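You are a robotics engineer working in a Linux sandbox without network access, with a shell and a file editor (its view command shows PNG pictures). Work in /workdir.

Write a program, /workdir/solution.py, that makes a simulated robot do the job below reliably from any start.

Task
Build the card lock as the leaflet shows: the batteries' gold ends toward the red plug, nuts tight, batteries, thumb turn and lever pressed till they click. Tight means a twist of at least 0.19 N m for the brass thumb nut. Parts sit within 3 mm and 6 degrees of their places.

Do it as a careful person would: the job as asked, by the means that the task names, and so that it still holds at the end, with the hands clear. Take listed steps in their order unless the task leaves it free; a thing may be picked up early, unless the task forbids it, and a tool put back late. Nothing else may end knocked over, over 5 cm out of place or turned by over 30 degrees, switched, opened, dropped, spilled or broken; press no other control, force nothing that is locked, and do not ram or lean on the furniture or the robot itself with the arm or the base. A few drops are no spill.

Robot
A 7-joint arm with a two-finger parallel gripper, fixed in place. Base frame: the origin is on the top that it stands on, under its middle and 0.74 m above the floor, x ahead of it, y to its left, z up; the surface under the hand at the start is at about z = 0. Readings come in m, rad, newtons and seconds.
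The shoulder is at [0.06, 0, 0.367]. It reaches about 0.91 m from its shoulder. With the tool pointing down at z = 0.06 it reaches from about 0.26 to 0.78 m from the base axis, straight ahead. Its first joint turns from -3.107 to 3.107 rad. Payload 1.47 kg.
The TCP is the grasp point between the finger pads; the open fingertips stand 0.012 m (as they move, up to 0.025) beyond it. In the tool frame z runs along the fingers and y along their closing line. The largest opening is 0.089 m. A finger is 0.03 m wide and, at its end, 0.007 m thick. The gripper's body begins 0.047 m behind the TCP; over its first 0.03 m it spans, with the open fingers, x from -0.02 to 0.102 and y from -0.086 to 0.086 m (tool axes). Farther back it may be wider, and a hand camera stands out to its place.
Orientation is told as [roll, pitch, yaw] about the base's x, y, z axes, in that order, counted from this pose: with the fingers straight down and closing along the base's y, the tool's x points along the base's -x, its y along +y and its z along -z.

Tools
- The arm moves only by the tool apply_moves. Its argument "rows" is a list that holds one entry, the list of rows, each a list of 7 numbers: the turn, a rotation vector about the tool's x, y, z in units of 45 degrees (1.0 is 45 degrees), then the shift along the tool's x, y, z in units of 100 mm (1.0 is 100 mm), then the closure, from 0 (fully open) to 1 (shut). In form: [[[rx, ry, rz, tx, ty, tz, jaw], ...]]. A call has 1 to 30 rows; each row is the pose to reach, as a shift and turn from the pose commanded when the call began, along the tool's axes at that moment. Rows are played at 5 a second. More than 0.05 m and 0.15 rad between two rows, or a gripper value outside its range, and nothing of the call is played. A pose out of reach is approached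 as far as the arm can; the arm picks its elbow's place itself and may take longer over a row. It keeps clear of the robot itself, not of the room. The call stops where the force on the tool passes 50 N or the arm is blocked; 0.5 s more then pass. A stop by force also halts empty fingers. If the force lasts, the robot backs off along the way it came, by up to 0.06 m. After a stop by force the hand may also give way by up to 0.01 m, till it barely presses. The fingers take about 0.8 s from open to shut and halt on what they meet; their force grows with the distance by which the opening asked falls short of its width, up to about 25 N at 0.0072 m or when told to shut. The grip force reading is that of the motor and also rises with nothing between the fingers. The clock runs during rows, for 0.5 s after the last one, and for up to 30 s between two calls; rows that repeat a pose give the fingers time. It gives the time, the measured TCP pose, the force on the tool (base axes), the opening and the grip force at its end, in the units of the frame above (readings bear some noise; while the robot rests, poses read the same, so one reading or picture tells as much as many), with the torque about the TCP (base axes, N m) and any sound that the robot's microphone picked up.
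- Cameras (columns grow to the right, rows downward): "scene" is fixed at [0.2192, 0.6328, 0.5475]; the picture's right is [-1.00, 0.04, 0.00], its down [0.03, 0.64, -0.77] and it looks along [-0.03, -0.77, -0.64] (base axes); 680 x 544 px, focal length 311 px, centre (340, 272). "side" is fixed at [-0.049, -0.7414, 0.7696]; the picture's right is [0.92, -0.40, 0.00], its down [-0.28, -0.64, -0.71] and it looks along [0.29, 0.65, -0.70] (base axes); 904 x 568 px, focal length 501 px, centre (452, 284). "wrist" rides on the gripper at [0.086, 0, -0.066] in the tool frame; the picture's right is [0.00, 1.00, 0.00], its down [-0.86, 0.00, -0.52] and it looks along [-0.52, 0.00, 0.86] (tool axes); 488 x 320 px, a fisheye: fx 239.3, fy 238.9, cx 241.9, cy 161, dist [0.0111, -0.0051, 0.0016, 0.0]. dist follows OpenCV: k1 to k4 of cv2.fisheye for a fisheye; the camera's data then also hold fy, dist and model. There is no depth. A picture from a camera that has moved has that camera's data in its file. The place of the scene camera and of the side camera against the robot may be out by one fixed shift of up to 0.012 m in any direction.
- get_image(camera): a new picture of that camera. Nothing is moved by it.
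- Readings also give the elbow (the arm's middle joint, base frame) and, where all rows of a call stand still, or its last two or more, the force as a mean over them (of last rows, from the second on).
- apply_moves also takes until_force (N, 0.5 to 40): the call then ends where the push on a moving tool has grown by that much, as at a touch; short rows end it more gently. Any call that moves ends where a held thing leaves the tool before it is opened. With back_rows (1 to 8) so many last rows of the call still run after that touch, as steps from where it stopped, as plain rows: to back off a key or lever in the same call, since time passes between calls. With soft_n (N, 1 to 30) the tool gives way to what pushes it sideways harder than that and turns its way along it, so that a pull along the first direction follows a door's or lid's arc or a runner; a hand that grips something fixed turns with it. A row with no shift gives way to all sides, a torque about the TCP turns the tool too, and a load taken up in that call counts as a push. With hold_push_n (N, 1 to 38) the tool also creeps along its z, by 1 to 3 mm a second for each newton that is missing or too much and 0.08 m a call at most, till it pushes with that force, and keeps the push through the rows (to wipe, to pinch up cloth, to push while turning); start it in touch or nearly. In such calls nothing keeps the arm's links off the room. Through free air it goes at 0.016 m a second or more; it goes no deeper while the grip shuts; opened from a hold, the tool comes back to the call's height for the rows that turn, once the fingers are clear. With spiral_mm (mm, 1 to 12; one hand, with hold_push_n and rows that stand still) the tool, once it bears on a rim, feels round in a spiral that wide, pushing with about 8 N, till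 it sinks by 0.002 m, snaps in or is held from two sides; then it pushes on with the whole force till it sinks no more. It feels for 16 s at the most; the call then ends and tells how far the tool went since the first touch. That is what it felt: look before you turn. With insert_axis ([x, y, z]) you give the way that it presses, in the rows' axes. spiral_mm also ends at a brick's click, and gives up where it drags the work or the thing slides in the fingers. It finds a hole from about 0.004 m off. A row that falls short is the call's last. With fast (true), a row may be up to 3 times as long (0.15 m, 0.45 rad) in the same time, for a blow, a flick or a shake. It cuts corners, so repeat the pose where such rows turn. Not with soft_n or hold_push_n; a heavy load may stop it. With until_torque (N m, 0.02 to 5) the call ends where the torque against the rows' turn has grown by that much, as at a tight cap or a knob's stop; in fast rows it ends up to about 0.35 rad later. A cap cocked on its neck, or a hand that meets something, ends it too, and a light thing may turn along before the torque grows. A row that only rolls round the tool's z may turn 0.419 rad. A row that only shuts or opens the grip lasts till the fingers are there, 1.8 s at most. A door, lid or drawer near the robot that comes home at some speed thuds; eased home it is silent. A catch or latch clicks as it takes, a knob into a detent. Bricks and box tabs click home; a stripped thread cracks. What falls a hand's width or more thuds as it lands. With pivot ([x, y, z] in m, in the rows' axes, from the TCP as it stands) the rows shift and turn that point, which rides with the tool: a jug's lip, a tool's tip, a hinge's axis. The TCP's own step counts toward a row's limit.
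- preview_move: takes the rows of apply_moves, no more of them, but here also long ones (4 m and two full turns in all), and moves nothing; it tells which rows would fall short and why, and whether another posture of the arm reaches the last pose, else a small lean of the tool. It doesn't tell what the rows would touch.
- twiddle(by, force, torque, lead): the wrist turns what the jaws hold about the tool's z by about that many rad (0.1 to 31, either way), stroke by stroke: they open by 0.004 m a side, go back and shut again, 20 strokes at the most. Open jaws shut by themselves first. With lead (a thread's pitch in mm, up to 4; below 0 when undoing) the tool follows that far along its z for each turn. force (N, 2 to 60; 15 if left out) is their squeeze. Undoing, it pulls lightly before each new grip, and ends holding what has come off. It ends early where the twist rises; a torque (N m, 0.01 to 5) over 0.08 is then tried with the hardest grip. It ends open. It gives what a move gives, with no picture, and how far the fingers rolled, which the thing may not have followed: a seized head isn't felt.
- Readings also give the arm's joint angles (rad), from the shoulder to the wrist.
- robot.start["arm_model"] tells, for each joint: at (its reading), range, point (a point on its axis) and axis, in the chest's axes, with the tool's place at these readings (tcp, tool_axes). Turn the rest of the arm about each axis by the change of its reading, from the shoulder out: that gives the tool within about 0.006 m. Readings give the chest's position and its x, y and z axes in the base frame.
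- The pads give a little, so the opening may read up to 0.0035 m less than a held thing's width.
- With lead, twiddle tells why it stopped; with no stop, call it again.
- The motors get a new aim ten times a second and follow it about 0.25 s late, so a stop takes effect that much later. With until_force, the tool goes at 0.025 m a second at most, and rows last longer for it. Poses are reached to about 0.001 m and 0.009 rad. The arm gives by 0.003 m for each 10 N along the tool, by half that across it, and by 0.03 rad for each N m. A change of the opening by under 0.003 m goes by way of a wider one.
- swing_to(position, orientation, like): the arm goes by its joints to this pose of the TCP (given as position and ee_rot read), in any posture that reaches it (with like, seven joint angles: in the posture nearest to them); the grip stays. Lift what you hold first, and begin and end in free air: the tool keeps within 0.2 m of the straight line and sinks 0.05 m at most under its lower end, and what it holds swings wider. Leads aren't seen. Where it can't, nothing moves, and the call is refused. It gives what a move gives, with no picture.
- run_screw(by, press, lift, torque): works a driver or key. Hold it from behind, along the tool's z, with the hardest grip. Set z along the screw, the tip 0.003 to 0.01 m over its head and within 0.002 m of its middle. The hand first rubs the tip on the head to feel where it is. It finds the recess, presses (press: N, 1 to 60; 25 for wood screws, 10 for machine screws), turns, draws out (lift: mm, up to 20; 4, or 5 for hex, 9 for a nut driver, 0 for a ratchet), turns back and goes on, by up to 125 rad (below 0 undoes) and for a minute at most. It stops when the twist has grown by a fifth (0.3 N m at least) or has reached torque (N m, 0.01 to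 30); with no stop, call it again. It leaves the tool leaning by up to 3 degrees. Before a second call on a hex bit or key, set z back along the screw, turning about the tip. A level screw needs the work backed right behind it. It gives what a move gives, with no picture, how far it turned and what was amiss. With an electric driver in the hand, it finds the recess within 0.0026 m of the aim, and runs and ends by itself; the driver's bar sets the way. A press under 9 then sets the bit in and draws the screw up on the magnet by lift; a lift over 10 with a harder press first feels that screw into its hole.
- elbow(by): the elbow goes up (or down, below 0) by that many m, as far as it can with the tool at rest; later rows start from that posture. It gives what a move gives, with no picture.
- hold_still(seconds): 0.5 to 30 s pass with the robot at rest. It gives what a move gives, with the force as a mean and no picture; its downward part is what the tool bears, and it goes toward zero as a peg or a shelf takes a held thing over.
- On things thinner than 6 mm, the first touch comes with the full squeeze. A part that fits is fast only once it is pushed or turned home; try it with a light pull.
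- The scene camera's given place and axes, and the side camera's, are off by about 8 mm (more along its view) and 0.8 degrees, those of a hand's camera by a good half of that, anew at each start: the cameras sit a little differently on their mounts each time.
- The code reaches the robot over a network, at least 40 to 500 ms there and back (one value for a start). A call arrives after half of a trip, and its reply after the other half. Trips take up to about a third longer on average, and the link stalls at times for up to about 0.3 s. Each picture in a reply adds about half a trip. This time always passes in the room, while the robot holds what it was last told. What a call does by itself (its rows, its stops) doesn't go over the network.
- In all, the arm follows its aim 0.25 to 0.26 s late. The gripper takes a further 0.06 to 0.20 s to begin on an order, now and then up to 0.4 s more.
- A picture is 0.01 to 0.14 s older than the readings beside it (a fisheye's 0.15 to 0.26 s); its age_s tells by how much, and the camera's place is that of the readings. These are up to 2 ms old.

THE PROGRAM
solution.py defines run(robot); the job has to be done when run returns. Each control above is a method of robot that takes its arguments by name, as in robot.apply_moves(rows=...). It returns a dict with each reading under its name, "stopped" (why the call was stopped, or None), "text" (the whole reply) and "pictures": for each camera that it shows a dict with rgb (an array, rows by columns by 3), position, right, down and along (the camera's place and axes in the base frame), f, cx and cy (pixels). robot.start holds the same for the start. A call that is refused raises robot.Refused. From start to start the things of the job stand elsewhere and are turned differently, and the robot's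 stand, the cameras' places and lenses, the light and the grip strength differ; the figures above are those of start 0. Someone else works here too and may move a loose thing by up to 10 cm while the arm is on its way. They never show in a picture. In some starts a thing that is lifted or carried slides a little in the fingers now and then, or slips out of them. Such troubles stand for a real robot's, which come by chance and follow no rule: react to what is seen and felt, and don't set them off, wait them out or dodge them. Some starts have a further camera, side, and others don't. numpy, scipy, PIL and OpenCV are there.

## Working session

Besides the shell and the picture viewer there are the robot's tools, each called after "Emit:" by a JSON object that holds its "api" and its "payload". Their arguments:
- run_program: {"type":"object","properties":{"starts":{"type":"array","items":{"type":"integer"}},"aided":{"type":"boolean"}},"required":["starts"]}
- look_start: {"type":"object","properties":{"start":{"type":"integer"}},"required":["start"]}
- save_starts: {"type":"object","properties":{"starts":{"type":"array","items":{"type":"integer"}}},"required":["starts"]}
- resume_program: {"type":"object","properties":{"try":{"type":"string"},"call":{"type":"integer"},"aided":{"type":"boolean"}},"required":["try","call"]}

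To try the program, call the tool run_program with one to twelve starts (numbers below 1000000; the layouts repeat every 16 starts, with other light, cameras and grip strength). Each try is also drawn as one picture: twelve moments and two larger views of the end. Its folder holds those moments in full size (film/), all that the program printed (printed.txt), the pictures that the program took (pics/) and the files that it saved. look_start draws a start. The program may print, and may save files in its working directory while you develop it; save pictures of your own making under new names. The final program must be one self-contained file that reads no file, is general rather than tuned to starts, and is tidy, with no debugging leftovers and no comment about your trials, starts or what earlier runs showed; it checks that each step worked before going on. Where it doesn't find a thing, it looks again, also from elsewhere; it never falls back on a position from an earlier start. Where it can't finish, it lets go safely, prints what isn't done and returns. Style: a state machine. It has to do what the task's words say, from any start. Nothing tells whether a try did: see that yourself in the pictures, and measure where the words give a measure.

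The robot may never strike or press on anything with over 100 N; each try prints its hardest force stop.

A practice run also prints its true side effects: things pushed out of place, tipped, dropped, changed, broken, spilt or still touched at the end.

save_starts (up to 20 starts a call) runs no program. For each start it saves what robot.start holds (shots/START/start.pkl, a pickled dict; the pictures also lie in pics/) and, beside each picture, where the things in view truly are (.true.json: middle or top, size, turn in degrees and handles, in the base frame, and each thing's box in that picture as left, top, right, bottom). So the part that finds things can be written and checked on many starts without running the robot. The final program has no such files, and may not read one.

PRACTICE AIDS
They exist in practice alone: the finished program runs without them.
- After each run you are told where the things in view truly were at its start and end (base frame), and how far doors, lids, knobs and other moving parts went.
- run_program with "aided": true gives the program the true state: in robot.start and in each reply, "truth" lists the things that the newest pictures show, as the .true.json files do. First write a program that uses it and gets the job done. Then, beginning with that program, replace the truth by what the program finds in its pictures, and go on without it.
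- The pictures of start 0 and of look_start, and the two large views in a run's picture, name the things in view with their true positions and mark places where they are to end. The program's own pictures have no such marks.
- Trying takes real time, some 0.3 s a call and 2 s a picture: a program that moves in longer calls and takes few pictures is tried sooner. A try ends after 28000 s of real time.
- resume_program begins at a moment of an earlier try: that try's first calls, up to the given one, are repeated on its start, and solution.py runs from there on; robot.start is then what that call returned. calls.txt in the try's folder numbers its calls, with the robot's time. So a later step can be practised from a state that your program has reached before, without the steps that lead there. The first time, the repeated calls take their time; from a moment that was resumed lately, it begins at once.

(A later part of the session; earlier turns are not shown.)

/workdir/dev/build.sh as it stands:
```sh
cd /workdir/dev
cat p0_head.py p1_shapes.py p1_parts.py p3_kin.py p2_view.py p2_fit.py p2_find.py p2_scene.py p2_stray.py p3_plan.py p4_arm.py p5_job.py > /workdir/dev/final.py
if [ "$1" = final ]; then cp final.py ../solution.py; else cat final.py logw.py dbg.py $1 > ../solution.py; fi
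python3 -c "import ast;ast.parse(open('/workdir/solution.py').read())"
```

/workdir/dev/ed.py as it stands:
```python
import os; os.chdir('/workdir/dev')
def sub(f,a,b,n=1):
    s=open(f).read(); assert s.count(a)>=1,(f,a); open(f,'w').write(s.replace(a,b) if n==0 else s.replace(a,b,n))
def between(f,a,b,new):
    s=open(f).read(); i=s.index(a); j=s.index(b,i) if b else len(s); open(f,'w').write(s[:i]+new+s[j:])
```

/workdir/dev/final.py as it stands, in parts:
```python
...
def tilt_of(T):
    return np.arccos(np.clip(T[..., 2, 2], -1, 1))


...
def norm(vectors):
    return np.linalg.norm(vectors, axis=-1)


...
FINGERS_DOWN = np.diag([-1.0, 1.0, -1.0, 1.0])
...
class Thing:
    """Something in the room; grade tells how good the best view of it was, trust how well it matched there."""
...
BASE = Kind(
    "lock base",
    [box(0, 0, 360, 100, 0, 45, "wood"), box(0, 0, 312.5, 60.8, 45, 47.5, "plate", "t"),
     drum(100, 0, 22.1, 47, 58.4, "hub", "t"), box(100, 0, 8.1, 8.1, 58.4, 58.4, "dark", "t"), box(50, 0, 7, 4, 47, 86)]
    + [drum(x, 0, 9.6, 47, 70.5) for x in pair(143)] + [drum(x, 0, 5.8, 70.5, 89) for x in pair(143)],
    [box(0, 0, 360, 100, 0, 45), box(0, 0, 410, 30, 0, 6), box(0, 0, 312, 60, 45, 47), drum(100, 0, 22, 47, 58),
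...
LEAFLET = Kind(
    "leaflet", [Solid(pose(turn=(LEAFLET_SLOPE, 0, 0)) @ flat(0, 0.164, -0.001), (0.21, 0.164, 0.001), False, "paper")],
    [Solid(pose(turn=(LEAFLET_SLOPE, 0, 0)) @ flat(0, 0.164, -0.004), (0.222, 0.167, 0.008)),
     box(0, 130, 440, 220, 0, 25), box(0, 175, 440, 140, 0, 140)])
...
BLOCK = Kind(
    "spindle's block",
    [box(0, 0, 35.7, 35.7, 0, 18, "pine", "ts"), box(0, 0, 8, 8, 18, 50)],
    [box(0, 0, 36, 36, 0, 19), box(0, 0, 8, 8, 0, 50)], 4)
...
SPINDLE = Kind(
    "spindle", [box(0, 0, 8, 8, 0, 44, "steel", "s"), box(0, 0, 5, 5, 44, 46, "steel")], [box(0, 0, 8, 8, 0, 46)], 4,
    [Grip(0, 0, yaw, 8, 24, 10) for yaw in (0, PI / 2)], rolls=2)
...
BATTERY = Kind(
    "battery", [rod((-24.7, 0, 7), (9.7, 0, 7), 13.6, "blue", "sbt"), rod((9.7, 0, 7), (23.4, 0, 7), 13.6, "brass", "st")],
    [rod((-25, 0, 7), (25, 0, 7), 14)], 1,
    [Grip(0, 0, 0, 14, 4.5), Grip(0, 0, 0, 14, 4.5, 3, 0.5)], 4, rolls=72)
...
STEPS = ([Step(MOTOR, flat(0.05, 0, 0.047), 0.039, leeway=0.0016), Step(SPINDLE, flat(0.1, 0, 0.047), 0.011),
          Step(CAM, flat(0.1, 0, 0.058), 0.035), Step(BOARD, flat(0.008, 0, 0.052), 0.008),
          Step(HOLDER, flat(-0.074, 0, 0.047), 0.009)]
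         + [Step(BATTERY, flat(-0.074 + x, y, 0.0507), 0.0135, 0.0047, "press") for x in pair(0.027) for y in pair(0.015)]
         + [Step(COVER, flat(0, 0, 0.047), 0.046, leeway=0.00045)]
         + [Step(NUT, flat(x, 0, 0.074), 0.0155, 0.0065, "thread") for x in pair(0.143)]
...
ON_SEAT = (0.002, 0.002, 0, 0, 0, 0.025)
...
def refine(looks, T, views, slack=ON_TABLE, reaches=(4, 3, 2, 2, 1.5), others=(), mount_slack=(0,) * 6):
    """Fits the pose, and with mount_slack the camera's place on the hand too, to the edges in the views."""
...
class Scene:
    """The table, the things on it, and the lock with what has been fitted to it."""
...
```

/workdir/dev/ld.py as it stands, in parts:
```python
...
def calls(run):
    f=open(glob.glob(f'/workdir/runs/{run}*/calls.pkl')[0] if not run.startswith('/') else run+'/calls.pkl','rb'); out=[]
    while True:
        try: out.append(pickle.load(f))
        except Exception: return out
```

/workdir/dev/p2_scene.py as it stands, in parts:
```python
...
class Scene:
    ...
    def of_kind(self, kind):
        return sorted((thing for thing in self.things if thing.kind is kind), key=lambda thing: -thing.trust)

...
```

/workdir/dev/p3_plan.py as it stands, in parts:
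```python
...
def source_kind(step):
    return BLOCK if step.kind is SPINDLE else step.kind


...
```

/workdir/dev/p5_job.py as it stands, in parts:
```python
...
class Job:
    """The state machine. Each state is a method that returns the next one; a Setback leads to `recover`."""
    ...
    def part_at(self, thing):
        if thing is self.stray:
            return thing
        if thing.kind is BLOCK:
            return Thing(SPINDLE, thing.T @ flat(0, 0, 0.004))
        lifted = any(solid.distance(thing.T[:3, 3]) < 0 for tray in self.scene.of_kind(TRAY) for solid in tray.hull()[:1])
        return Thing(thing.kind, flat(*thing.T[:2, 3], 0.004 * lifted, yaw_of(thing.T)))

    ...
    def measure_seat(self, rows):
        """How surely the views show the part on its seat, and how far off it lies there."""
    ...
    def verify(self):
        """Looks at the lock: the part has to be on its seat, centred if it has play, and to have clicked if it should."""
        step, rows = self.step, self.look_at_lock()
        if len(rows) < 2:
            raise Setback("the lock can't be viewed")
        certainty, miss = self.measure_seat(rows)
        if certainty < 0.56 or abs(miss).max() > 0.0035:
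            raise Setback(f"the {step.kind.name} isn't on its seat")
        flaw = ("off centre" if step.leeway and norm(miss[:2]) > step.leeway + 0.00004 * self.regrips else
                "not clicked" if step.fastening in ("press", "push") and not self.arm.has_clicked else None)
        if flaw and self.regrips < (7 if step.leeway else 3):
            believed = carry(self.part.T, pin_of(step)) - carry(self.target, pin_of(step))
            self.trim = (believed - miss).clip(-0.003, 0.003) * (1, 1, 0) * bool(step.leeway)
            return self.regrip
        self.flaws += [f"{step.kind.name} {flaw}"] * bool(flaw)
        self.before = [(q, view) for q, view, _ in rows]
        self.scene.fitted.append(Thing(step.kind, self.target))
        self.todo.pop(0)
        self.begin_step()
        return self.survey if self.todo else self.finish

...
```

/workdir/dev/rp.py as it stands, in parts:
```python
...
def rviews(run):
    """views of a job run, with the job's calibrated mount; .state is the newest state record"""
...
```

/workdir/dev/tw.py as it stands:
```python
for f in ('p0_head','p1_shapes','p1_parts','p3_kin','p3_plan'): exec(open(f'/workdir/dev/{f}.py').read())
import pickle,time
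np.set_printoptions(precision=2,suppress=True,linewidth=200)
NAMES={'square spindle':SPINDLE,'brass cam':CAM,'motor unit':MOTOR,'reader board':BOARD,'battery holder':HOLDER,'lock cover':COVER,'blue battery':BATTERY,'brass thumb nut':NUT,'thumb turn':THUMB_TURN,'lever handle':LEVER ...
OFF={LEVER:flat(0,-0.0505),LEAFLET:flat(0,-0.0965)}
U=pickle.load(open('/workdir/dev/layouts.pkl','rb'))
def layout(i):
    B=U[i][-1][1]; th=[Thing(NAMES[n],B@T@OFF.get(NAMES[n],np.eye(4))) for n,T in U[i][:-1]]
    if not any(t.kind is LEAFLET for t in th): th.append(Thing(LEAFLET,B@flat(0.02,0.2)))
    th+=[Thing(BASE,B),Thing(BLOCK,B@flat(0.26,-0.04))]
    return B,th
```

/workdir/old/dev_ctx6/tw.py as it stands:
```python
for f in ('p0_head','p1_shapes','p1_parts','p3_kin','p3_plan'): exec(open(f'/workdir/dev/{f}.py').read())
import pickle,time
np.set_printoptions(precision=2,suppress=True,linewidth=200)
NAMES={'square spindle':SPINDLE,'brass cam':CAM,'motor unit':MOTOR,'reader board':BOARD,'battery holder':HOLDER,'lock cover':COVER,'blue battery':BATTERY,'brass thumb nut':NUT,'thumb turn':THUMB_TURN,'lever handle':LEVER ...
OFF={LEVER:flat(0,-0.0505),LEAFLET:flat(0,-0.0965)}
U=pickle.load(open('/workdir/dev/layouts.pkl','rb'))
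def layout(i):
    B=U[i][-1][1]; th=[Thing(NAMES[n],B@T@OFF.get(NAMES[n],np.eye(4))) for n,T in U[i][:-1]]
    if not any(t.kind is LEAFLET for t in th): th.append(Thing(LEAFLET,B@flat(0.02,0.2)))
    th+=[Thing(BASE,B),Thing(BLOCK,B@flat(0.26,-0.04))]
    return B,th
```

```bash
cd /workdir/dev; nproc; free -g | head -2; bash build.sh final; cat > lint.py <<'E'
import ast,builtins,sys,re,symtable
src=open('/workdir/dev/final.py').read(); tree=ast.parse(src)
top=symtable.symtable(src,'f','exec')
glob={s.get_name() for s in top.get_symbols() if s.is_assigned() or s.is_imported() or s.is_namespace()}
used=set()
def walk(t):
    for s in t.get_symbols():
        if s.is_referenced() and (s.is_global() or t is top):
            used.add(s.get_name())
            if s.get_name() not in glob and not hasattr(builtins,s.get_name()): print('UNDEFINED',s.get_name(),'in',t.get_name())
        if t is not top and t.get_type()=='function' and s.is_local() and not s.is_referenced() and not s.is_parameter() and s.get_name()!='_' and not any(s.get_name() in [x.get_name() for x in c.get_symbols()] or c.get_children() for c in t.get_children()): print('unused local',s.get_name(),'in',t.get_name())
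    for c in t.get_children(): walk(c)
walk(top)
print('unused globals',sorted(glob-used-{'run'}))
attrs_def=set(); attrs_use=set()
for n in ast.walk(tree):
    if isinstance(n,ast.Attribute): (attrs_def if isinstance(n.ctx,ast.Store) else attrs_use).add(n.attr)
    if isinstance(n,ast.ClassDef):
        for m in n.body:
            if isinstance(m,ast.FunctionDef): attrs_def.add(m.name)
print('attrs never read',sorted(a for a in attrs_def-attrs_use if not a.startswith('__')))
import numpy as np,cv2,itertools
from scipy.spatial.transform import Rotation
known=set(dir(np))|set(dir(np.ndarray))|set(dir(cv2))|set(dir(list))|set(dir(str))|set(dir(dict))|set(dir(set))|set(dir(np.linalg))|set(dir(np.random.Generator))|set(dir(itertools))|set(dir(Rotation))
nt=set(w for m in re.findall(r'namedtuple\("\w+", "([^"]+)"',src) for w in m.split())
print('attrs never set',sorted(attrs_use-attrs_def-known-nt))
print('long lines',sum(len(l)>120 for l in src.splitlines()),'max',max(map(len,src.splitlines())),'lines',len(src.splitlines()))
E
python3 lint.py; cat t72.py; cat ev18.sh; cat sn.py
```

```text
2
               total        used        free      shared  buff/cache   available
Mem:               3           0           3           0           0           3
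unused local spread in outline
unused local z in outline
unused local out in stations
unused local count in map_table
unused local turns in find_leaflet
unused local height in best
unused local end in genexpr
unused local size in part_balls
unused local scene in survey
unused local plans_for in choose
unused globals []
attrs never read []
attrs never set ['MARGIN', 'Refused', 'TRAVEL', 'binary_erosion', 'default_rng', 'equations', 'findall', 'get_image', 'label', 'start']
long lines 45 max 144 lines 2061
exec(open('/workdir/dev/t71.py').read())
import collections
D=collections.defaultdict(list)
for s in sys.argv[1:]:
    run=f'026_start{s}'; cam,V,st=rviews(run); B=st['base']
    rec={left:[v for v in V if v.tag[0]=='record' and v.tag[2]==left] for left in range(1,15)}
    datum=refine(BASE.looks,B,rec[14],(.002,.002,0,0,0,.02),(3,2,1.5,1.5)).T
    for i,step in enumerate(STEPS[:-1]):
        new,old=rec[13-i],rec[14-i]
        if len(new)!=3: continue
        old=[min(old,key=lambda o:norm(o.eye-n.eye)) for n in new]
        scene=Scene(); scene.base=Thing(BASE,datum); scene.fitted=[Thing(t.kind,datum@t.seat) for t in STEPS[:i]]
        seat=datum@step.seat; row=[]
        for a,b in ((new,old),(old,old)):
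            L=Locator(step.kind,seat[:3,3],[Evidence(step.kind,x,scene,y) for x,y in zip(a,b)],scene.hulls(),np.random.default_rng(0))
            looks=step.kind.looks[:2] if step.kind is COVER else step.kind.looks
            fit=refine(looks,seat,a,(.002,.002,.001*(step.kind is not COVER),0,0,.03),(4,3,2,1.5,1.5),placed(BASE.looks[4:],datum)*(i<10))
            v,m=L.votes(fit.T[None]); row+=[v[0]/m[0],fit.match]
            if a is new:
                d=vec(inverse(seat)@fit.T)[:3]
                tr=min([T for u in new for k,T,t in u.truth if k is step.kind],key=lambda T:norm((T-seat)[:2,3])); e=(seat[:3,:3].T@(fit.T-tr)[:3,3]*1e3)
        D[step.kind.name].append(row+list(d)+list(e))
np.set_printoptions(precision=2,suppress=True,linewidth=200)
for k,r in D.items():
    r=np.array(r); print(k.ljust(14),len(r),'pos min',r[:,:2].min(0),'neg max',r[:,2:4].max(0),'off max',abs(r[:,4:7]).max(0),'err mean',r[:,7:].mean(0),'sd',r[:,7:].std(0))
export OMP_NUM_THREADS=1 OPENBLAS_NUM_THREADS=1; (python3 t18.py 0 2 > /tmp/o1 2>&1 &  python3 t18.py 1 2 > /tmp/o2 2>&1; wait); cat /tmp/o1 /tmp/o2 | sed 's/base.*counts//' | grep -v 'end {} '
"""load the current solution modules + a snapshot"""
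import pickle,glob,sys,time
src=''.join(open(f'/workdir/dev/{f}.py').read() for f in 'p0_head p1_shapes p1_parts p3_kin p2_view p2_fit p2_find p2_scene p2_stray p3_plan p4_arm p5_job'.split())
exec(src)
np.set_printoptions(precision=2,suppress=True,linewidth=200)
from ld import *
from vw import grid,save,gain
_G={k:v for k,v in globals().items() if isinstance(v,Kind) or (isinstance(v,type) and v.__module__==Job.__module__)}
_G.update({f'step{i}':s for i,s in enumerate(STEPS)})
class _U(pickle.Unpickler):
    def persistent_load(s,k): return _G[k]
def snap(run,n,name):
    d,mount,tone,aim,jaw=_U(open(f'/workdir/runs/{run}/snap/{n}_{name}.pkl','rb')).load()
    C=[c for c in calls(run) if c[0]!='state' and isinstance(c[2],dict)]
    class R: start=C[0][2]
    job=Job(R); job.__dict__.update(d); job.camera.mount,job.camera.table_tone=mount,tone
    job.arm.note([c for c in C[:n+1] if 'position' in c[2]][-1][2]); job.arm.aim,job.arm.jaw=aim,jaw
    return job
def vec(T): return np.r_[T[:3,3],turn_of(T)]*1e3
```

```bash
cd /workdir/dev; cat p2_stray.py; cat p1_parts.py
```

```text
# ---------------------------------------------------------------- finding a part that has fallen, however it lies

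LEVEL, FREE = np.array([1, 1, 0, 0, 0, 1]), np.ones(6)  # the ways in which a pose may vary
Guess = namedtuple("Guess", "T votes edges certainty doubt")  # the edges are those that the views show, less those they don't


def change_in(view, earlier):
    """How plainly each pixel differs from a view taken earlier from the same place (0 to 1)."""
    pixels = earlier.project(view.ground(0.06))
    old, kernel = sample(earlier.tones, pixels), np.ones((3, 3))
    new = view.tones - np.median((view.tones - old)[view.free], 0)
    beyond = np.maximum(new - cv2.dilate(old, kernel), cv2.erode(old, kernel) - new).clip(0)
    return ramp(norm(beyond * [1.5, 1.2, 1]), 0.04, 0.14)


class Evidence:
    """A view as it bears on a lost part: how much better each of its paints explains a pixel than what is known does."""

    def __init__(self, kind, view, scene, earlier=None):
        self.view, self.paints = view, sorted({solid.paint or "mirror" for solid in kind.looks} | {"mirror"})
        ground, eye = view.ground(0.0), view.eye
        is_free = ndimage.binary_erosion(view.free, iterations=7) & ~hidden(ground, eye, STAND, -4 * MM)
        self.depth = is_free * norm(ground - eye)
        known, on_lock = np.zeros((2,) + self.depth.shape)
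        for thing in scene.everything():
            inside = hidden(ground, eye, thing.hull(), -3 * MM)
            points, colours = ground[inside], view.colours[inside]
            for solid in thing.looks():
                self.depth[inside] = np.minimum(self.depth[inside], solid.entry(eye, points) * norm(points - eye))
                is_near = solid.entry(eye, points, -3 * MM) < 1
                known[inside] = np.maximum(known[inside], colours @ PAINTS[solid.paint or "steel"] * is_near)
            on_lock[inside] += thing is scene.base or thing in scene.fitted
        self.votes = view.colours @ np.float32([PAINTS[paint] for paint in self.paints]).T
        self.votes -= self.votes.clip(0) * known.clip(0, 1)[..., None]
        self.news = (self.votes[..., [paint not in ("dark", "mirror") for paint in self.paints]].max(-1) > 0.55) & (known < 0.3)
        if earlier:
            change = np.where(on_lock, 1.4 * change_in(view, earlier) - 0.5, 0)
            self.votes, self.news = self.votes + change[..., None], np.where(on_lock, change > 0.2, self.news)
        self.votes = cv2.GaussianBlur(self.votes, (0, 0), 0.7)

    def clues(self):
        """The patches that nothing known explains: the area and the middle of each."""
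        eye = self.view.eye
        spots = eye + unit(self.view.ground(0.0) - eye) * (self.depth[..., None] - 0.008)
        mask = self.news & (self.depth > 0) & (self.depth < min(0.6, 2.2 * eye[2]))
        return blobs(self.view, spots, cv2.morphologyEx(mask.astype(np.uint8), cv2.MORPH_OPEN, np.ones((3, 3))))


class Locator:
    """Fits the full pose of a part near a point: first by the votes of the colours, then by its edges."""

    def __init__(self, kind, point, evidence, solids, rng):
        self.kind, self.point, self.evidence, self.solids, self.rng = kind, point, evidence, solids, rng
        skin = skin_of(kind.looks, kind.radius / 20)
        picks = np.searchsorted(skin.areas.cumsum() / skin.areas.sum(), (np.arange(400) + rng.random(400)) / 401)
        self.points, self.normals, _, self.paints = (column[picks] for column in skin)
        self.ways = unit(CUBE[CUBE.any(1)][:, None] + 0.4 * CUBE[::2]).reshape(-1, 3)
        self.shown = np.array([(self.normals @ way).clip(0) * ~hidden(self.points, 2 * way, kind.looks, 0.2 * MM)
                               for way in self.ways]) * skin.areas.sum() / len(picks)
        grid = level_grid(point, 0.0, 2 * MM, 60)
        self.floor = (1 - painted(solids, point + UP, grid)[1].clip(0, 1)).astype(np.float32) * (1 + point[2])

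    def floor_at(self, points):
        """The height of what is known to be there."""
        return sample(self.floor, (points[..., :2] - self.point[:2]) / (2 * MM) + 60, cv2.INTER_NEAREST)

    def votes(self, poses):
        """For a stack of poses: the votes for each, and the most that they could be."""
        points, total, most = carry(poses, self.points), 0, 1e-9
        mirrors = np.isin(self.paints, SHINY) & (poses[:, 2, :3] @ self.normals.T < 0.6)
        layers = np.where(mirrors, self.evidence[0].paints.index("mirror"), np.searchsorted(self.evidence[0].paints, self.paints))
        for evidence in self.evidence:
            view = evidence.view
            ways = np.einsum("nij,ni->nj", poses[:, :3, :3], view.eye - points.mean(1))
            column, row = np.moveaxis(view.project(points).round().clip(0, view.camera.size - 1).astype(int), -1, 0)
            areas = self.shown[(ways @ self.ways.T).argmax(1)] * (norm(points - view.eye) < evidence.depth[row, column] + 0.004)
            total += (areas * evidence.votes[row, column, layers]).sum(1)
            most += (areas * np.where(mirrors, 0.4, 1)).sum(1)
        sunk = ((self.floor_at(points) - points[..., 2] - MM).clip(0, 0.01) / 0.01).mean(1)
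        return total - 3 * sunk * self.shown.sum(1).mean() * len(self.evidence), most

    def climb(self, poses, ways, keep):
        """The best few of these poses once each has wandered uphill in the votes."""
        sizes, counts = np.geomspace(1, 0.07, 16), np.geomspace(len(poses), keep, 16).round().astype(int)
        for size, count in zip(sizes, counts):
            steps = self.rng.normal(size=(len(poses), 16, 6)) * ways * size * np.repeat([0.004 + 0.2 * self.kind.radius, 0.4], 3)
            steps[:, 0], steps[:, 1::3, 3:] = 0, 0
            trials = np.tile(np.eye(4), steps.shape[:2] + (1, 1))
            trials[..., :3, :3] = Rotation.from_rotvec(steps[..., 3:].reshape(-1, 3)).as_matrix().reshape(-1, 16, 3, 3) @ poses[:, None, :3, :3]
            trials[..., :3, 3] = carry(poses, [self.kind.middle]) + steps[..., :3] - trials[..., :3, :3] @ self.kind.middle
            votes = self.votes(trials.reshape(-1, 4, 4))[0].reshape(-1, 16)
            poses = trials[np.arange(len(trials)), votes.argmax(1)][np.argsort(-votes.max(1))[:count]]
        return poses

    def judge(self, T, ways, doubt=0.0):
        """The pose fitted to the edges, with what speaks for and against it."""
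        frame = pose(carry(T, self.kind.middle))
        looks = [Solid(inverse(frame) @ T @ solid.T, solid.half, solid.is_round, solid.paint, "tsb" if solid.half[2] > MM else "t")
                 for solid in self.kind.looks]
        slack = ways * np.repeat([0.003, 0.15], 3)
        fit = refine(looks, frame, [evidence.view for evidence in self.evidence], slack, (4, 3, 2, 1.5), self.solids)
        T = fit.T @ inverse(frame) @ T
        points = carry(T, self.kind.shell.points)
        gaps = points[:, 2] - self.floor_at(points)
        doubt += 100 * (max(0, -points[:, 2].min() - 1.5 * MM) + np.clip(gaps.min() - 2 * MM, 0, 0.004))
        return self.weigh(T, fit, doubt)

    def weigh(self, T, fit, doubt=0.0):
        (votes,), (most,) = self.votes(T[None])
        return Guess(self.kind.righted(T), votes, fit.count * (fit.match - 0.35), fit.match + 0.2 * np.clip(votes / most, -1, 1), doubt)

    def best(self, seats):
        """The likeliest pose: on one of these seats, lying flat in one of its rests, or any other way."""
        kind, rests, guesses = self.kind, {}, [self.judge(seat, FREE * 0.3) for seat in seats]
        for rest in map(kind.standing, kind.rests):
            x, y, z = kind.righted(rest)[2, :3]
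            around = wrap(np.arctan2(y, x) + 0.01, 2 * PI / kind.repeats) * np.hypot(x, y) * (not kind.is_round)
            rests[round(5 * z), round(3 * around)] = rest
        for rest, height in itertools.product(rests.values(), {0.0, round(float(self.floor_at(self.point)), 3)}):
            seeds = np.array([flat(*self.point[:2], height, yaw) @ rest for yaw in np.arange(8) * PI / 4])
            guesses.append(self.judge(self.climb(seeds, LEVEL, 1)[0], LEVEL))
        seeds = [pose(self.point, turn) @ pose(-kind.middle) for turn in Rotation.random(30, self.rng).as_rotvec()]
        guesses += [self.judge(T, FREE, 0.15) for T in self.climb(np.array(seeds + [guess.T for guess in guesses]), FREE, 6)]
        merits = np.array([(guess.votes, guess.edges) for guess in guesses])
        merits = (merits / merits.max(0).clip(1e-6)) @ [1, 0.8] - [guess.doubt for guess in guesses]
        return guesses[merits.argmax()]


# ---------------------------------------------------------------- the things of the job
# Each kind is drawn in its own frame, in mm, with z = 0 at its underside. Once fitted, a part's axes are the lock's:
# x runs from the battery end to the hub end, y to the side that the lever points to.

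# Where the fingers take a part. At yaw 0 they close along its y; tips is their height and gap their room on each side.
Grip = namedtuple("Grip", "x y yaw width tips gap cost", defaults=(6, 0.0))


class Kind:
    """A sort of thing: what it looks like, the room it takes, how often its shape repeats in a turn, its grips.
    Its twins are the other poses in which it has much the same colours; in as many rolls about its x it is the same."""

    def __init__(self, name, looks, hull, repeats=1, grips=(), count=1, twins=(), rolls=1):
        self.name, self.looks, self.hull, self.repeats, self.grips, self.count = name, looks, hull, repeats, grips, count
        self.twins = [np.eye(4), *twins]
        self.corners = np.vstack([carry(solid.T, CUBE * solid.half) for solid in looks])
        self.radius, self.height = norm(self.corners[:, :2]).max(), self.corners[:, 2].max()
        self.is_round = looks[0].is_round and repeats > 2
        self.rolls = [turned_about(hull[0].T[:3, 3], (2 * PI * k / rolls, 0, 0)) for k in range(rolls)]

    @cached_property
    def shell(self):
        return skin_of(self.hull, self.radius / 25 + 0.5 * MM)

    @cached_property
    def middle(self):
        return np.average(self.shell.points, 0, self.shell.areas)

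    @cached_property
    def facets(self):
        """The normals of its convex hull, each divided by that face's distance from its middle."""
        planes = np.unique(ConvexHull(self.shell.points - self.middle).equations.round(6), axis=0)
        return planes[:, :3] / -planes[:, 3:]

    def falls_to(self, downs):
        """Let go with these directions of its own pointing down, it topples until those returned do."""
        for _ in range(6):
            downs = self.facets[(downs @ self.facets.T).argmax(-1)]
        return unit(downs)

    @cached_property
    def rests(self):
        """Its directions that point down in the ways that it can lie on the table."""
        return unit(np.unique(self.falls_to(self.facets).round(3), axis=0))

    def standing(self, down):
        """Its pose on the table, with this direction of its own pointing down and its middle over the origin."""
        return pose(UP * ((self.shell.points - self.middle) @ down).max(), turn_between(down, -UP)) @ pose(-self.middle)

    def righted(self, T):
        """The most upright of the poses that are the same as this one."""
        return min((T @ roll for roll in self.rolls), key=tilt_of)


class Thing:
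    """Something in the room; grade tells how good the best view of it was, trust how well it matched there."""

    def __init__(self, kind, T, grade=np.inf, trust=1.0):
        self.kind, self.T, self.grade, self.trust = kind, T, grade, trust
        self.area, self.match, self.visits = 0.0, 0.0, 0

    @property
    def is_sure(self):
        return self.trust > 1.3 - 0.06 * self.visits and self.grade > 2.2

    def looks(self):
        return placed(self.kind.looks, self.T)

    def hull(self):
        return placed(self.kind.hull, self.T)


def pair(size):
    return (-size, size)


def all_round(width, tips):
    return [Grip(0, 0, yaw, width, tips) for yaw in np.arange(12) * PI / 12]


STANDOFFS = ((-3, -17), (-3, 17), (19, 17))
BASE = Kind(
    "lock base",
    [box(0, 0, 360, 100, 0, 45, "wood"), box(0, 0, 312.5, 60.8, 45, 47.5, "plate", "t"),
     drum(100, 0, 22.1, 47, 58.4, "hub", "t"), box(100, 0, 8.1, 8.1, 58.4, 58.4, "dark", "t"), box(50, 0, 7, 4, 47, 86)]
    + [drum(x, 0, 9.6, 47, 70.5) for x in pair(143)] + [drum(x, 0, 5.8, 70.5, 89) for x in pair(143)],
    [box(0, 0, 360, 100, 0, 45), box(0, 0, 410, 30, 0, 6), box(0, 0, 312, 60, 45, 47), drum(100, 0, 22, 47, 58),
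     box(50, 0, 7, 4, 47, 86), box(50, 0, 33, 27, 47, 52)]
    + [drum(x, 0, 9.6, 47, 70.5) for x in pair(143)] + [drum(x, 0, 5.8, 70.5, 89) for x in pair(143)]
    + [drum(x, y, 3, 47, 59) for x, y in STANDOFFS] + [drum(x, 0, 4, 47, 56) for x in (-116, -60)])
LEAFLET_SLOPE = np.arctan2(265, 193)
LEAFLET = Kind(
    "leaflet", [Solid(pose(turn=(LEAFLET_SLOPE, 0, 0)) @ flat(0, 0.164, -0.001), (0.21, 0.164, 0.001), False, "paper")],
    [Solid(pose(turn=(LEAFLET_SLOPE, 0, 0)) @ flat(0, 0.164, -0.004), (0.222, 0.167, 0.008)),
     box(0, 130, 440, 220, 0, 25), box(0, 175, 440, 140, 0, 140)])
TRAY = Kind(
    "tray", [box(0, 0, 134, 71, 0, 4, "pine", "t")],
    [box(0, 0, 134, 71, 0, 4)] + [box(x, y, 7, 3, 4, 7) for x in pair(22.5) + pair(59) for y in pair(13.7) + pair(31)], 2)
BLOCK = Kind(
    "spindle's block",
    [box(0, 0, 35.7, 35.7, 0, 18, "pine", "ts"), box(0, 0, 8, 8, 18, 50)],
    [box(0, 0, 36, 36, 0, 19), box(0, 0, 8, 8, 0, 50)], 4)
MOTOR = Kind(
    "motor unit",
    [box(0, 0, 25.8, 41.6, 0, 18, "white", "ts")] + [drum(0, 0, 9, z, z, "dark", "t") for z in (0, 18)]
    + [drum(0, y, 10, 18, 18.7, "steel", "t") for y in pair(13.5)],
    [box(0, 0, 26, 42, 0, 18.5)], 2, [Grip(0, 0, 0, 41.6, 5), Grip(0, 0, PI / 2, 26, 7.5, 6, 0.2)])
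SPINDLE = Kind(
    "spindle", [box(0, 0, 8, 8, 0, 44, "steel", "s"), box(0, 0, 5, 5, 44, 46, "steel")], [box(0, 0, 8, 8, 0, 46)], 4,
    [Grip(0, 0, yaw, 8, 24, 10) for yaw in (0, PI / 2)], rolls=2)
CAM = Kind(
    "cam", [drum(0, 0, 31.8, 0, 11, "brass", "ts")] + [box(0, 0, 8.6, 8.6, z, z, "dark", "t") for z in (0, 11)],
    [drum(0, 0, 32, 0, 11)], 4, all_round(31.8, 2.5), twins=[flat(0, 0, 0, k * PI / 12) for k in range(1, 6)], rolls=2)
BOARD = Kind(
    "reader board",
    [box(0, 0, 34, 46.4, 0, 1.4, "green", "t"), box(0, 0, 16, 18, 1.6, 14, "steel", "t"),
     box(10, -17, 10, 8, 1.6, 7, "white", "t")] + [drum(x - 8, y, 4.5, 1.6, 1.6, None, "t") for x, y in STANDOFFS],
    [box(0, 0, 34, 46, 0, 2), box(0, 0, 16, 18, 0, 14), box(10, -17, 10, 8, 0, 7)], 1,
    [Grip(0, 0, PI / 2, 16, 8.5), Grip(0, 0, 0, 18, 8.5, 6, 0.1)])
HOLDER = Kind(
    "battery holder",
    [box(0, 0, 111.4, 52.3, 0, 2.8, "black", "t"), box(49.8, 0, 5.8, 8.2, 3, 15.6, "red", "t")]
    + [box(x, 0, 2, 52.3, 3, 17, "black", "t") for x in pair(54.7)]
    + [box(x, y, 5.5, 3, 3, 12, "black") for x in (-45, -9, 9, 45) for y in (-24, -6, 6, 24)],
    [box(0, 0, 112, 52, 0, 3), box(0, 0, 23.5, 52, 0, 13)] + [box(x, 0, 14, 52, 0, 16.6) for x in pair(49)], 1,
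    [Grip(0, 0, 0, 52, 1.5)])
BATTERY = Kind(
    "battery", [rod((-24.7, 0, 7), (9.7, 0, 7), 13.6, "blue", "sbt"), rod((9.7, 0, 7), (23.4, 0, 7), 13.6, "brass", "st")],
    [rod((-25, 0, 7), (25, 0, 7), 14)], 1,
    [Grip(0, 0, 0, 14, 4.5), Grip(0, 0, 0, 14, 4.5, 3, 0.5)], 4, rolls=72)
COVER = Kind(
    "cover",
    [box(0, 0, 312, 60, 0, 27, "grey", "t"), box(-60, 0, 89, 43.5, 27, 27, "label", "t"),
     drum(50, 0, 8.6, 27, 27, "dark", "t"), drum(100, 0, 12.5, 27, 27, "dark", "t")]
    + [drum(x, 0, 6.2, 27, 27, "dark", "t") for x in pair(143)],
    [box(0, 0, 312, 60, 0, 27)], 1, [Grip(x, 0, 0, 60, 9, 5, abs(x) / 40) for x in (0, -15, 15)])
NUT = Kind(
    "nut",
    [drum(0, 0, 24.5, 4, 13.7, "brass", "ts"), drum(0, 0, 12.4, 0, 4, "brass")]
    + [drum(0, 0, 5.8, z, z, "dark", "t") for z in (0, 13.7)],
    [drum(0, 0, 24.5, 4, 14), drum(0, 0, 12.5, 0, 4)], 24, all_round(24.5, 3), 2)
THUMB_TURN = Kind(
    "thumb turn", [drum(0, 0, 21.7, 0, 15.5, "steel", "ts"), box(0, 0, 9.4, 30, 15.5, 27, "steel", "t")],
    [drum(0, 0, 22, 0, 15.5), box(0, 0, 9, 32, 15.5, 28.5)], 2, [Grip(0, 0, PI / 2, 9, 16.5, 8)])
LEVER = Kind(
    "lever",
    [drum(0, 0, 24, 0, 38, "steel", "s"), drum(0, 0, 21, 38, 39.7, "steel", "t"),
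     rod((0, 12, 30), (0, 100, 30), 15.8, "steel", "s"), drum(0, 105, 15, 0, 33, "steel")],
    [drum(0, 0, 24, 0, 40), rod((0, 0, 30), (0, 113, 30), 16), drum(0, 105, 16, 0, 32)], 1,
    [Grip(0, y, PI / 2, 16, 21, 8, abs(y - 40) / 40) for y in (40, 32, 55)], twins=[flat(0, 0.101, 0, PI), flat(0, 0.004), flat(0, -0.004)])

# The leaflet's steps: a part, its seat on the lock, how far above the seat it first meets the lock (rise) and comes to
# rest (rest), and how it is made fast from there. A part with play on its seat has to be centred to within `leeway`;
# the thumb turn's catch only holds if the cover's hole is centred on the tail pin.
Step = namedtuple("Step", "kind seat rise rest fastening leeway", defaults=(0.0, None, None))
TAIL_PIN = np.array([0.05, 0, 0.047])
STEPS = ([Step(MOTOR, flat(0.05, 0, 0.047), 0.039, leeway=0.0016), Step(SPINDLE, flat(0.1, 0, 0.047), 0.011),
          Step(CAM, flat(0.1, 0, 0.058), 0.035), Step(BOARD, flat(0.008, 0, 0.052), 0.008),
          Step(HOLDER, flat(-0.074, 0, 0.047), 0.009)]
         + [Step(BATTERY, flat(-0.074 + x, y, 0.0507), 0.0135, 0.0047, "press") for x in pair(0.027) for y in pair(0.015)]
         + [Step(COVER, flat(0, 0, 0.047), 0.046, leeway=0.00045)]
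         + [Step(NUT, flat(x, 0, 0.074), 0.0155, 0.0065, "thread") for x in pair(0.143)]
         + [Step(THUMB_TURN, flat(0.05, 0, 0.074), 0.014, 0.001, "push"),
            Step(LEVER, flat(0.1, 0, 0.074), 0.019, 0.001, "push")])
```

```bash
cd /workdir/dev; cat t71.py | head -30; cat > t74.py <<'E'
exec(open('/workdir/dev/t71.py').read().split("if __name__")[0])
import collections
D=collections.defaultdict(list)
for s in sys.argv[1:]:
    run=f'026_start{s}'; cam,V,st=rviews(run); B=st['base']
    rec={left:[v for v in V if v.tag[0]=='record' and v.tag[2]==left] for left in range(1,15)}
    datum=refine(BASE.looks,B,rec[14],ON_SEAT,(3,2,1.5,1.5)).T
    for i,step in enumerate(STEPS[:-1]):
        new,old=rec[13-i],rec[14-i]
        if len(new)!=3: continue
        old=[min(old,key=lambda o:norm(o.eye-n.eye)) for n in new]
        job=Job.__new__(Job); job.scene=scene=Scene(); scene.base=Thing(BASE,datum); scene.fitted=[Thing(t.kind,datum@t.seat) for t in STEPS[:i]]
        job.todo=[step]; job.datum=datum; job.rng=np.random.default_rng(0); row=[]
        for a,b in ((new,old),(old,old)):
            c,m=job.measure_seat([(None,x,y) for x,y in zip(a,b)]); row+=[c,abs(m).max()*1e3]
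        D[step.kind.name].append(row)
for k,r in D.items():
    r=np.array(r); print(k.ljust(14),len(r),'pos min',r[:,0].min().round(2),'med',np.median(r[:,0]).round(2),'miss max',r[:,1].max().round(1),'neg max',r[:,2].max().round(2))
E
export OMP_NUM_THREADS=1 OPENBLAS_NUM_THREADS=1; time (python3 t74.py 64 65 70 > /tmp/o1 2>&1 & python3 t74.py 72 73 74 > /tmp/o2 2>&1; wait); cat /tmp/o1 /tmp/o2
```

```text
exec(open('/workdir/dev/sn.py').read())
exec(open('/workdir/dev/tw.py').read().split("U=pickle")[0].split("np.set_printoptions")[1].split('\n',1)[1])
exec("def tpose"+open('/workdir/dev/ds.py').read().split("def tpose")[1]); exec(open('/workdir/dev/rp.py').read().split('\n',1)[1])
import os
def snaps(run,name): return sorted(int(f.split('/')[-1].split('_')[0]) for f in glob.glob(f'/workdir/runs/{run}/snap/*_{name}.pkl'))
def full(kind): return [Solid(s.T,s.half,s.is_round,s.paint,'tsb' if s.half[2]>MM else 't') for s in kind.looks]
def report(L):
    out=[];seen=[]
    for m,g in L.all:
        if all(norm(turn_of(inverse(T)@g.T)[:2])>0.3 and abs(tilt_of(T)-tilt_of(g.T))>0.1 or norm((T-g.T)[:3,3])>0.005 for T in seen) or not seen: out.append(f'[{m:.2f} {np.degrees(tilt_of(g.T)):.0f}deg s{g.score:.2f} m{g.fit.match:.2f} d{g.doubt:.2f}]')
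        seen.append(g.T)
    return ' '.join(out[:3])
if __name__=='__main__' and 't71' in sys.argv[0]:
  ims=[]
  for run in ('026_start66','026_start67','026_start69','026_start75','026_start76'):
    cam,V,st=rviews(run)
    for i,v in enumerate(V):
        if v.tag[0]=='after' and V[i-1].tag[0]!='after':
            job=snap(run,max(n for n in snaps(run,'recover') if n<v.index),'recover'); kind=job.part.kind
            old=[u for u in V[:i] if u.tag[0]=='record'][-3:]; new=V[i:i+3]; close=[u for u in V[i+3:i+8] if u.tag[0]=='close']
            t0=time.time()
            E=[Evidence(kind,a,job.scene,b) for a,b in zip(new,old)]+[Evidence(kind,u,job.scene) for u in [V[i+3]]+close]
            tr=min([t for u in close for k,T,t in u.truth if k is kind],key=lambda t:norm(close[0].project(np.array(t['centre']))-(242,130)))
            c=np.array(tr['centre'])
            print(run,kind.name,c*1e3,tr['tilt'],tr['yaw'],f'{time.time()-t0:.1f}s',[[(int(s*1e6),int(norm(m-c)*1e3)) for s,m,r in e.clues() if job.scene.on_table(m,0.005)] for e in E])
            t0=time.time(); L=Locator(kind,c+(0.008,-0.006,0),E[4:],job.scene.hulls(),job.rng); g=L.best([])
            print('   ',(carry(g.T,kind.middle)-c)*1e3,round(np.degrees(yaw_of(g.T))),f'{time.time()-t0:.1f}s',report(L))
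motor unit     3 pos min 0.84 med 0.95 miss max 0.5 neg max 0.15
spindle        3 pos min 0.51 med 0.61 miss max 1.0 neg max 0.25
cam            3 pos min 0.81 med 0.91 miss max 0.7 neg max 0.14
reader board   3 pos min 0.9 med 0.96 miss max 0.8 neg max 0.2
battery holder 3 pos min 0.77 med 0.86 miss max 1.2 neg max 0.18
battery        12 pos min 0.78 med 0.85 miss max 1.6 neg max 0.39
cover          3 pos min 0.9 med 1.06 miss max 0.9 neg max 0.22
nut            6 pos min 0.95 med 1.03 miss max 0.7 neg max 0.09
thumb turn     3 pos min 0.61 med 0.81 miss max 1.0 neg max 0.01
motor unit     3 pos min 0.9 med 0.91 miss max 0.8 neg max 0.2
spindle        3 pos min 0.59 med 0.6 miss max 0.5 neg max 0.22
cam            3 pos min 0.85 med 0.94 miss max 1.3 neg max 0.21
reader board   3 pos min 0.96 med 1.0 miss max 0.9 neg max 0.21
battery holder 3 pos min 0.77 med 0.87 miss max 2.1 neg max 0.21
battery        12 pos min 0.82 med 0.92 miss max 2.1 neg max 0.44
cover          3 pos min 0.96 med 1.03 miss max 1.1 neg max 0.26
nut            6 pos min 0.97 med 1.01 miss max 0.8 neg max 0.13
thumb turn     3 pos min 0.74 med 0.74 miss max 0.8 neg max 0.05
real	1m27.756s
user	2m49.882s
sys	0m3.736s
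```

```bash
cd /workdir/dev; python3 - <<'E'
exec(open('/workdir/dev/ed.py').read())
sub('p5_job.py',"if certainty < 0.56 or abs(miss).max() > 0.0035:","if certainty < (0.6 if step.kind is BATTERY else 0.4) or abs(miss).max() > 0.0035:")
E
bash build.sh; cat > t75.py <<'E'
exec(open('/workdir/dev/sn.py').read())
exec(open('/workdir/dev/tw.py').read().split('\n',3)[3])
C=[c for c in calls('026_start64') if c[0]!='state' and isinstance(c[2],dict)]
class R: start=C[0][2]
for i in map(int,sys.argv[1:]):
    B,th=layout(i); job=Job(R); sc=job.scene
    sc.base=[t for t in th if t.kind is BASE][0]; sc.leaflet=[t for t in th if t.kind is LEAFLET][0]
    sc.things=[t for t in th if t.kind not in(BASE,LEAFLET,SPINDLE)]; out=[]
    for t in sc.things: t.trust,t.grade=1.6,3
    for step in STEPS:
        job.todo=[step]; t0=time.time(); things=sc.of_kind(source_kind(step)); how='-'
        if not things: out.append(step.kind.name[:5]+' none'); continue
        for f,tag in ((job.exact_plans,''),(job.rough_plans,'ROUGH')):
            plans=[p for t in things for p in itertools.islice(f(t),60) if p.entry is not None]
            if plans: p=min(plans,key=lambda p:p.cost); how=tag; break
        if how: out.append(f'{step.kind.name} {how} {(things[0].T[:2,3]*1e3).round()} '+(f'c{p.cost:.1f} w{p.grasp.width*1e3:.0f} lean{np.degrees(tilt_of(job.part_at(p.thing).T@p.grasp.hold@FINGERS_DOWN)):.0f}' if plans else '')+f' {time.time()-t0:.0f}s')
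        if plans and p.thing.kind is not BLOCK: sc.things.remove(p.thing)
        sc.fitted.append(Thing(step.kind,B@step.seat))
    print(i,out,flush=True)
E
export OMP_NUM_THREADS=1 OPENBLAS_NUM_THREADS=1; nohup python3 t75.py 2 4 0 1 3 5 6 7 8 9 10 11 12 13 14 15 > /tmp/o75 2>&1 &
sleep 45; cat /tmp/o75; sed -n 1,60p p2_scene.py
```

```text
Traceback (most recent call last):
  File "/workdir/dev/t75.py", line 14, in <module>
    plans=[p for t in things for p in itertools.islice(f(t),60) if p.entry is not None]
                                      ~~~~~~~~~~~~~~~~^^^^^^^^^
  File "<string>", line 1708, in exact_plans
  File "<string>", line 1702, in way_to
  File "<string>", line 932, in obstacles
ValueError: zero-size array to reduction operation maximum which has no identity


# ---------------------------------------------------------------- what is known of the room

# The colour that gives each kind away, and the least and the most of it that is seen, in mm2.
TELLTALES = ((TRAY, "brown", 3000, 16000), (BLOCK, "brown", 400, 4500), (COVER, "grey", 5000, 60000),
             (HOLDER, "red", 20, 400), (HOLDER, "black", 1500, 12000), (LEVER, "grey", 500, 7000),
             (BOARD, "green", 150, 2500), (BATTERY, "blue", 100, 3500), (MOTOR, "grey", 400, 5000),
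             (THUMB_TURN, "grey", 80, 3000), (CAM, "brass", 350, 3000), (NUT, "brass", 120, 3000),
             (CAM, "glare", 300, 1500), (NUT, "glare", 150, 1000), (THUMB_TURN, "glare", 100, 1000),
             (MOTOR, "glare", 300, 2000))
SURE = 1.4  # the trust at which a thing's kind is beyond doubt
BROWN = COLOURS.index("brown")


class Scene:
    """The table, the things on it, and the lock with what has been fitted to it."""

    def __init__(self):
        self.things, self.fitted, self.base, self.leaflet = [], [], None, None
        self.table = np.zeros((0, 2), np.float32)

    @property
    def facing(self):
        """The lock's frame, turned so that its y points away from the robot."""
        return self.base.T @ flat(0, 0, 0, PI * (self.base.T[:2, 1] @ self.base.T[:2, 3] < 0))

    def everything(self):
        """All things but those that are both in doubt and one too many."""
        def is_surplus(thing):
            return (self.of_kind(thing.kind).index(thing) + sum(part.kind is thing.kind for part in self.fitted)
                    >= thing.kind.count and thing.trust < SURE)

        return [thing for thing in self.things if not is_surplus(thing)] + self.fitted + [*filter(None, (self.base, self.leaflet))]

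    def hulls(self, *without):
        return [solid for thing in self.everything() if thing not in without for solid in thing.hull()]

    def obstacles(self, *without):
        """The things and the wall behind the table."""
        if self.base is None:
            return []
        far = carry(inverse(self.facing), np.c_[self.table, np.zeros(len(self.table))])[:, 1].max()
        return self.hulls(*without) + [box(0, far / MM + 500, 4000, 1000, -100, 1500).placed(self.facing)]

    def covers(self, *without):
        """What may stand in the way of a view."""
        return STAND + self.hulls(*without, *self.of_kind(TRAY))

    def of_kind(self, kind):
        return sorted((thing for thing in self.things if thing.kind is kind), key=lambda thing: -thing.trust)

    def on_table(self, point, margin=0.0):
        return cv2.pointPolygonTest(self.table / np.float32(MM), tuple(point[:2] / MM), True) > margin / MM

    def map_table(self, view):
        ground = view.ground(0.0)
        mask = (view.colours[..., 0] > 0.8) & view.free & (norm(ground - view.eye) < 2.6 * view.eye[2])
        labels, count = ndimage.label(cv2.erode(mask.astype(np.uint8), np.ones((5, 5))))
        large = np.bincount(labels.ravel()) > 2500
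```

```bash
cd /workdir/dev; sed -i "s/    for t in sc.things: t.trust,t.grade=1.6,3/    sc.table=carry(sc.facing,[(-1,-1,0),(1,-1,0),(1,.6,0),(-1,.6,0)])[:,:2].astype(np.float32)\n    for t in sc.things: t.trust,t.grade=1.6,3/" t75.py
export OMP_NUM_THREADS=1 OPENBLAS_NUM_THREADS=1; nohup python3 t75.py 2 4 0 1 3 5 6 7 8 9 10 11 12 13 14 15 > /tmp/o75 2>&1 &
sleep 100; cat /tmp/o75; sed -n 60,192p p2_scene.py
```

```text
2 ['reader board ROUGH [ 69. 245.] c2.4 w16 lean60 5s', 'battery holder ROUGH [179.  79.] c1.3 w14 lean27 7s', 'battery - [151. -58.]  7s']
4 ['battery holder ROUGH [190.  60.] c1.6 w14 lean16 9s', 'battery ROUGH [509. 105.] c0.7 w50 lean4 7s']
0 ['battery ROUGH [187. 188.] c1.2 w50 lean10 7s', 'nut ROUGH [ 152. -114.] c1.6 w24 lean24 24s']
        large = np.bincount(labels.ravel()) > 2500
        points = np.vstack([self.table, ground[large[labels] & (labels > 0), :2].astype(np.float32)])
        if len(points):
            self.table = cv2.convexHull(points)[:, 0]

    def find_base(self, view):
        ground = view.ground(0.0)
        for size, middle, _ in blobs(view, ground, (view.colours[..., BROWN] > 0.5) & view.free & ~hidden(ground, view.eye, STAND)):
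            if size > 0.008 and self.on_table(middle):
                seen = search(BASE, view, flat(*middle[:2]), 0.2, STAND, height=0.045)
                seen = search(BASE, view, seen.T, 0.02, STAND, 0.1, 0.045)
                grade = seen.score * seen.share
                if seen.score > 0.6 and seen.share > 0.6 and (self.base is None or grade > self.base.grade):
                    self.base = Thing(BASE, seen.T, grade)

    def find_leaflet(self, views):
        """The sheet stands behind the lock; its pose is where its rim parts paper from table in all the views."""
        rim = np.array([(x, 0, 0, 1) for x in np.linspace(-0.19, 0.19, 20)]
                       + [(side * 0.21, y, -side, 0) for side in (-1, 1) for y in np.linspace(0.01, 0.1, 10)])
        face = np.array(list(itertools.product(np.linspace(-0.19, 0.19, 9), (0.025, 0.05, 0.08, 0.12))))
        sheet = pose(turn=(LEAFLET_SLOPE, 0, 0))
        T = self.facing @ flat(0, 0.22)
        for step in (0.016, 0.004, 0.001):
            inside, outside = (rim[:, :2] + way * (step + 0.001) * rim[:, 2:] for way in (1, -1))
            points = carry(sheet, np.pad(np.vstack([inside, outside, face]), ((0, 0), (0, 1))))
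            ticks = np.arange(-4, 5) * step
            wide = np.arange(-12, 13) * step if step > 0.01 else ticks
            turns = ticks[abs(ticks) < 0.05] * 4
            poses = np.array([T @ flat(x, y, 0, yaw) for x in wide for y in wide[abs(wide) < 0.13] for yaw in turns])
            total = np.zeros(len(poses))
            for view in views:
                pixels = view.project(carry(poses, points))
                shown = np.split(view.shows(pixels), [len(rim), 2 * len(rim)], 1)
                table = np.split(sample(view.colours[..., :2].sum(-1), pixels), [len(rim), 2 * len(rim)], 1)
                total += ((table[1] - table[0]) * shown[0] * shown[1]).sum(1) - 2 * (table[2] * shown[2]).sum(1)
            T = poses[total.argmax()]
        self.leaflet = Thing(LEAFLET, T) if total.max() > 5 else None

    def observe(self, view):
        """Checks the loose things that are known against the view, and adds those that are new."""
        self.map_table(view)
        offers, tried = self.recheck(view), set()
        while self.take_best(offers + self.discover(view, tried)):
            offers = []

    def recheck(self, view):
        """Forgets what is gone and updates what shows better than before; returns the things that are now in doubt."""
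        doubtful = []
        for thing in list(self.things):
            if view.shows(view.project(carry(thing.T, thing.kind.corners))).mean() > 0.4:
                others = self.covers(thing)
                seen = search(thing.kind, view, thing.T, 0.008, others, 0.15)
                if seen.share > 0.5 and (seen.score < 0.1 or grade_of(seen, view) > thing.grade):
                    turned = search(thing.kind, view, thing.T @ flat(0, 0, 0, PI), 0.008, others, 0.15)
                    if thing.kind.repeats == 1 and turned.score > max(seen.score, 0.3):
                        seen, thing.T = turned, turned.T
                    fresh = self.examine(thing.kind, seen, view, others, thing.T)
                    if thing.trust >= SURE and (fresh.trust > 1.15 or fresh.match > 0.7):
                        fresh.trust, fresh.area = max(fresh.trust, SURE), max(fresh.area, thing.area)
                    if fresh.trust > min(SURE, thing.trust) - 0.25 and fresh.grade > thing.grade:
                        vars(thing).update(vars(fresh), visits=thing.visits)
                    if fresh.trust < SURE:
                        self.things.remove(thing)
                        doubtful += [thing] * bool(seen.score > 0.3)
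        return doubtful

    def discover(self, view, tried):
        """Tries each kind on the patches of its colour that nothing explains."""
        dubious = [thing for thing in self.things if len(self.of_kind(thing.kind)) > thing.kind.count]
        ground, others, found = view.ground(0.0), self.covers(*dubious), []
        mask = view.free & (norm(ground - view.eye) < min(0.62, 2.2 * view.eye[2]))
        mask[mask] = ~hidden(ground[mask], view.eye, others, -3 * MM)
        for tray in self.of_kind(TRAY):
            mask[mask] = ~(hidden(ground[mask], view.eye, tray.hull(), -3 * MM) & (view.colours[mask][:, BROWN] > 0.5))
        patches = {colour: blobs(view, ground, mask & (view.colours[..., k] > 0.5)) for k, colour in enumerate(COLOURS) if k > 1}
        for kind, colour, least, most in TELLTALES:
            for size, middle, reach in patches[colour]:
                key = (kind, colour, *(middle / 0.004).round())
                if least < size / MM ** 2 < most and key not in tried and self.on_table(middle, 0.01):
                    tried.add(key)
                    middle = middle + (view.eye - middle) * 0.7 * kind.height / view.eye[2]
                    seen = search(kind, view, flat(*middle[:2]), max(0.6 * reach, kind.radius), others)
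                    if seen.score > 0.2 and seen.share > 0.5:
                        seen = search(kind, view, seen.T, 0.005, others, 0.15)
                        if seen.score > 0.4 and seen.share > 0.6:
                            found.append(self.examine(kind, seen, view, others))
        return found

    @staticmethod
    def examine(kind, seen, view, others, *guesses):
        fit = max((refine(kind.looks, T, [view], (0.003, 0.003, 0, 0, 0, 0.15), (4, 3, 2, 1.5), others)
                   for T in [seen.T @ twin for twin in kind.twins] + list(guesses)), key=lambda fit: fit.match)
        thing = Thing(kind, fit.T if fit.match > 0.3 else seen.T, grade_of(seen, view), min(seen.score, 0.8) + fit.match)
        thing.area, thing.match = seen.area * seen.score, fit.match
        return thing

    def take_best(self, offers):
        """Adds the things that match best, the large before the small, where there is room for them."""
        count, known = 0, list(self.things)
        for thing in sorted(offers, key=lambda thing: -thing.trust - 0.25 * np.log(thing.area + 1e-9)):
            clashes = [other for other in self.things if overlap(thing, other)]
            if thing.trust > 0.95 and all(other in known and other.area < 0.5 * thing.area for other in clashes):
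                self.things = [other for other in self.things if other not in clashes] + [thing]
                count += 1
        return count


def fit_base_and_mount(T, near, views):
    """Fits the base and the camera's place on the hand together: first by the colours in the near views, then by edges."""
    camera, rows, offsets = views[0].camera, [0.2 * np.eye(4)], [np.zeros(4)]
    for view in near:
        middle = view.ground(0.047)[tuple(camera.size[::-1] // 2)]
        seen = search(BASE, view, T, 0.025, STAND, 0.03, 0.047)
        rows.append(np.c_[np.eye(2), -view.tool[:2, :2]])
        offsets.append((carry(seen.T @ inverse(T), middle) - middle)[:2])
    shifts = np.linalg.lstsq(np.vstack(rows), np.concatenate(offsets), rcond=None)[0]
    camera.mount = flat(*shifts[2:]) @ camera.mount
    mount_slack = (0.006,) * 3 + (0.012,) * 3
    T = refine(BASE.looks, shifted(T, (*shifts[:2], 0)), views, ON_TABLE, (10, 8, 6, 4, 3), STAND, mount_slack).T
    both_ways = [refine(BASE.looks, T @ flat(0, 0, 0, yaw), near, ON_TABLE, (3, 2), STAND) for yaw in (0, PI)]
    return refine(BASE.looks, max(both_ways, key=lambda fit: fit.match).T, views, ON_TABLE, (4, 3, 2, 2, 1.5), STAND, mount_slack)


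def grade_of(seen, view):
    return seen.share ** 2 / norm(view.eye - seen.T[:3, 3])


def overlap(a, b):
    """Whether two things would fill the same room. Things may lie on the tray."""
    if (a.kind is TRAY) != (b.kind is TRAY) and BLOCK not in (a.kind, b.kind):
        return False
    cores = [np.vstack([carry(solid.T, CUBE * solid.half * 0.4) for solid in thing.hull()]) for thing in (a, b)]
    return any((solid.distance(core) < 0).any() for thing, core in zip((b, a), cores) for solid in thing.hull())
```

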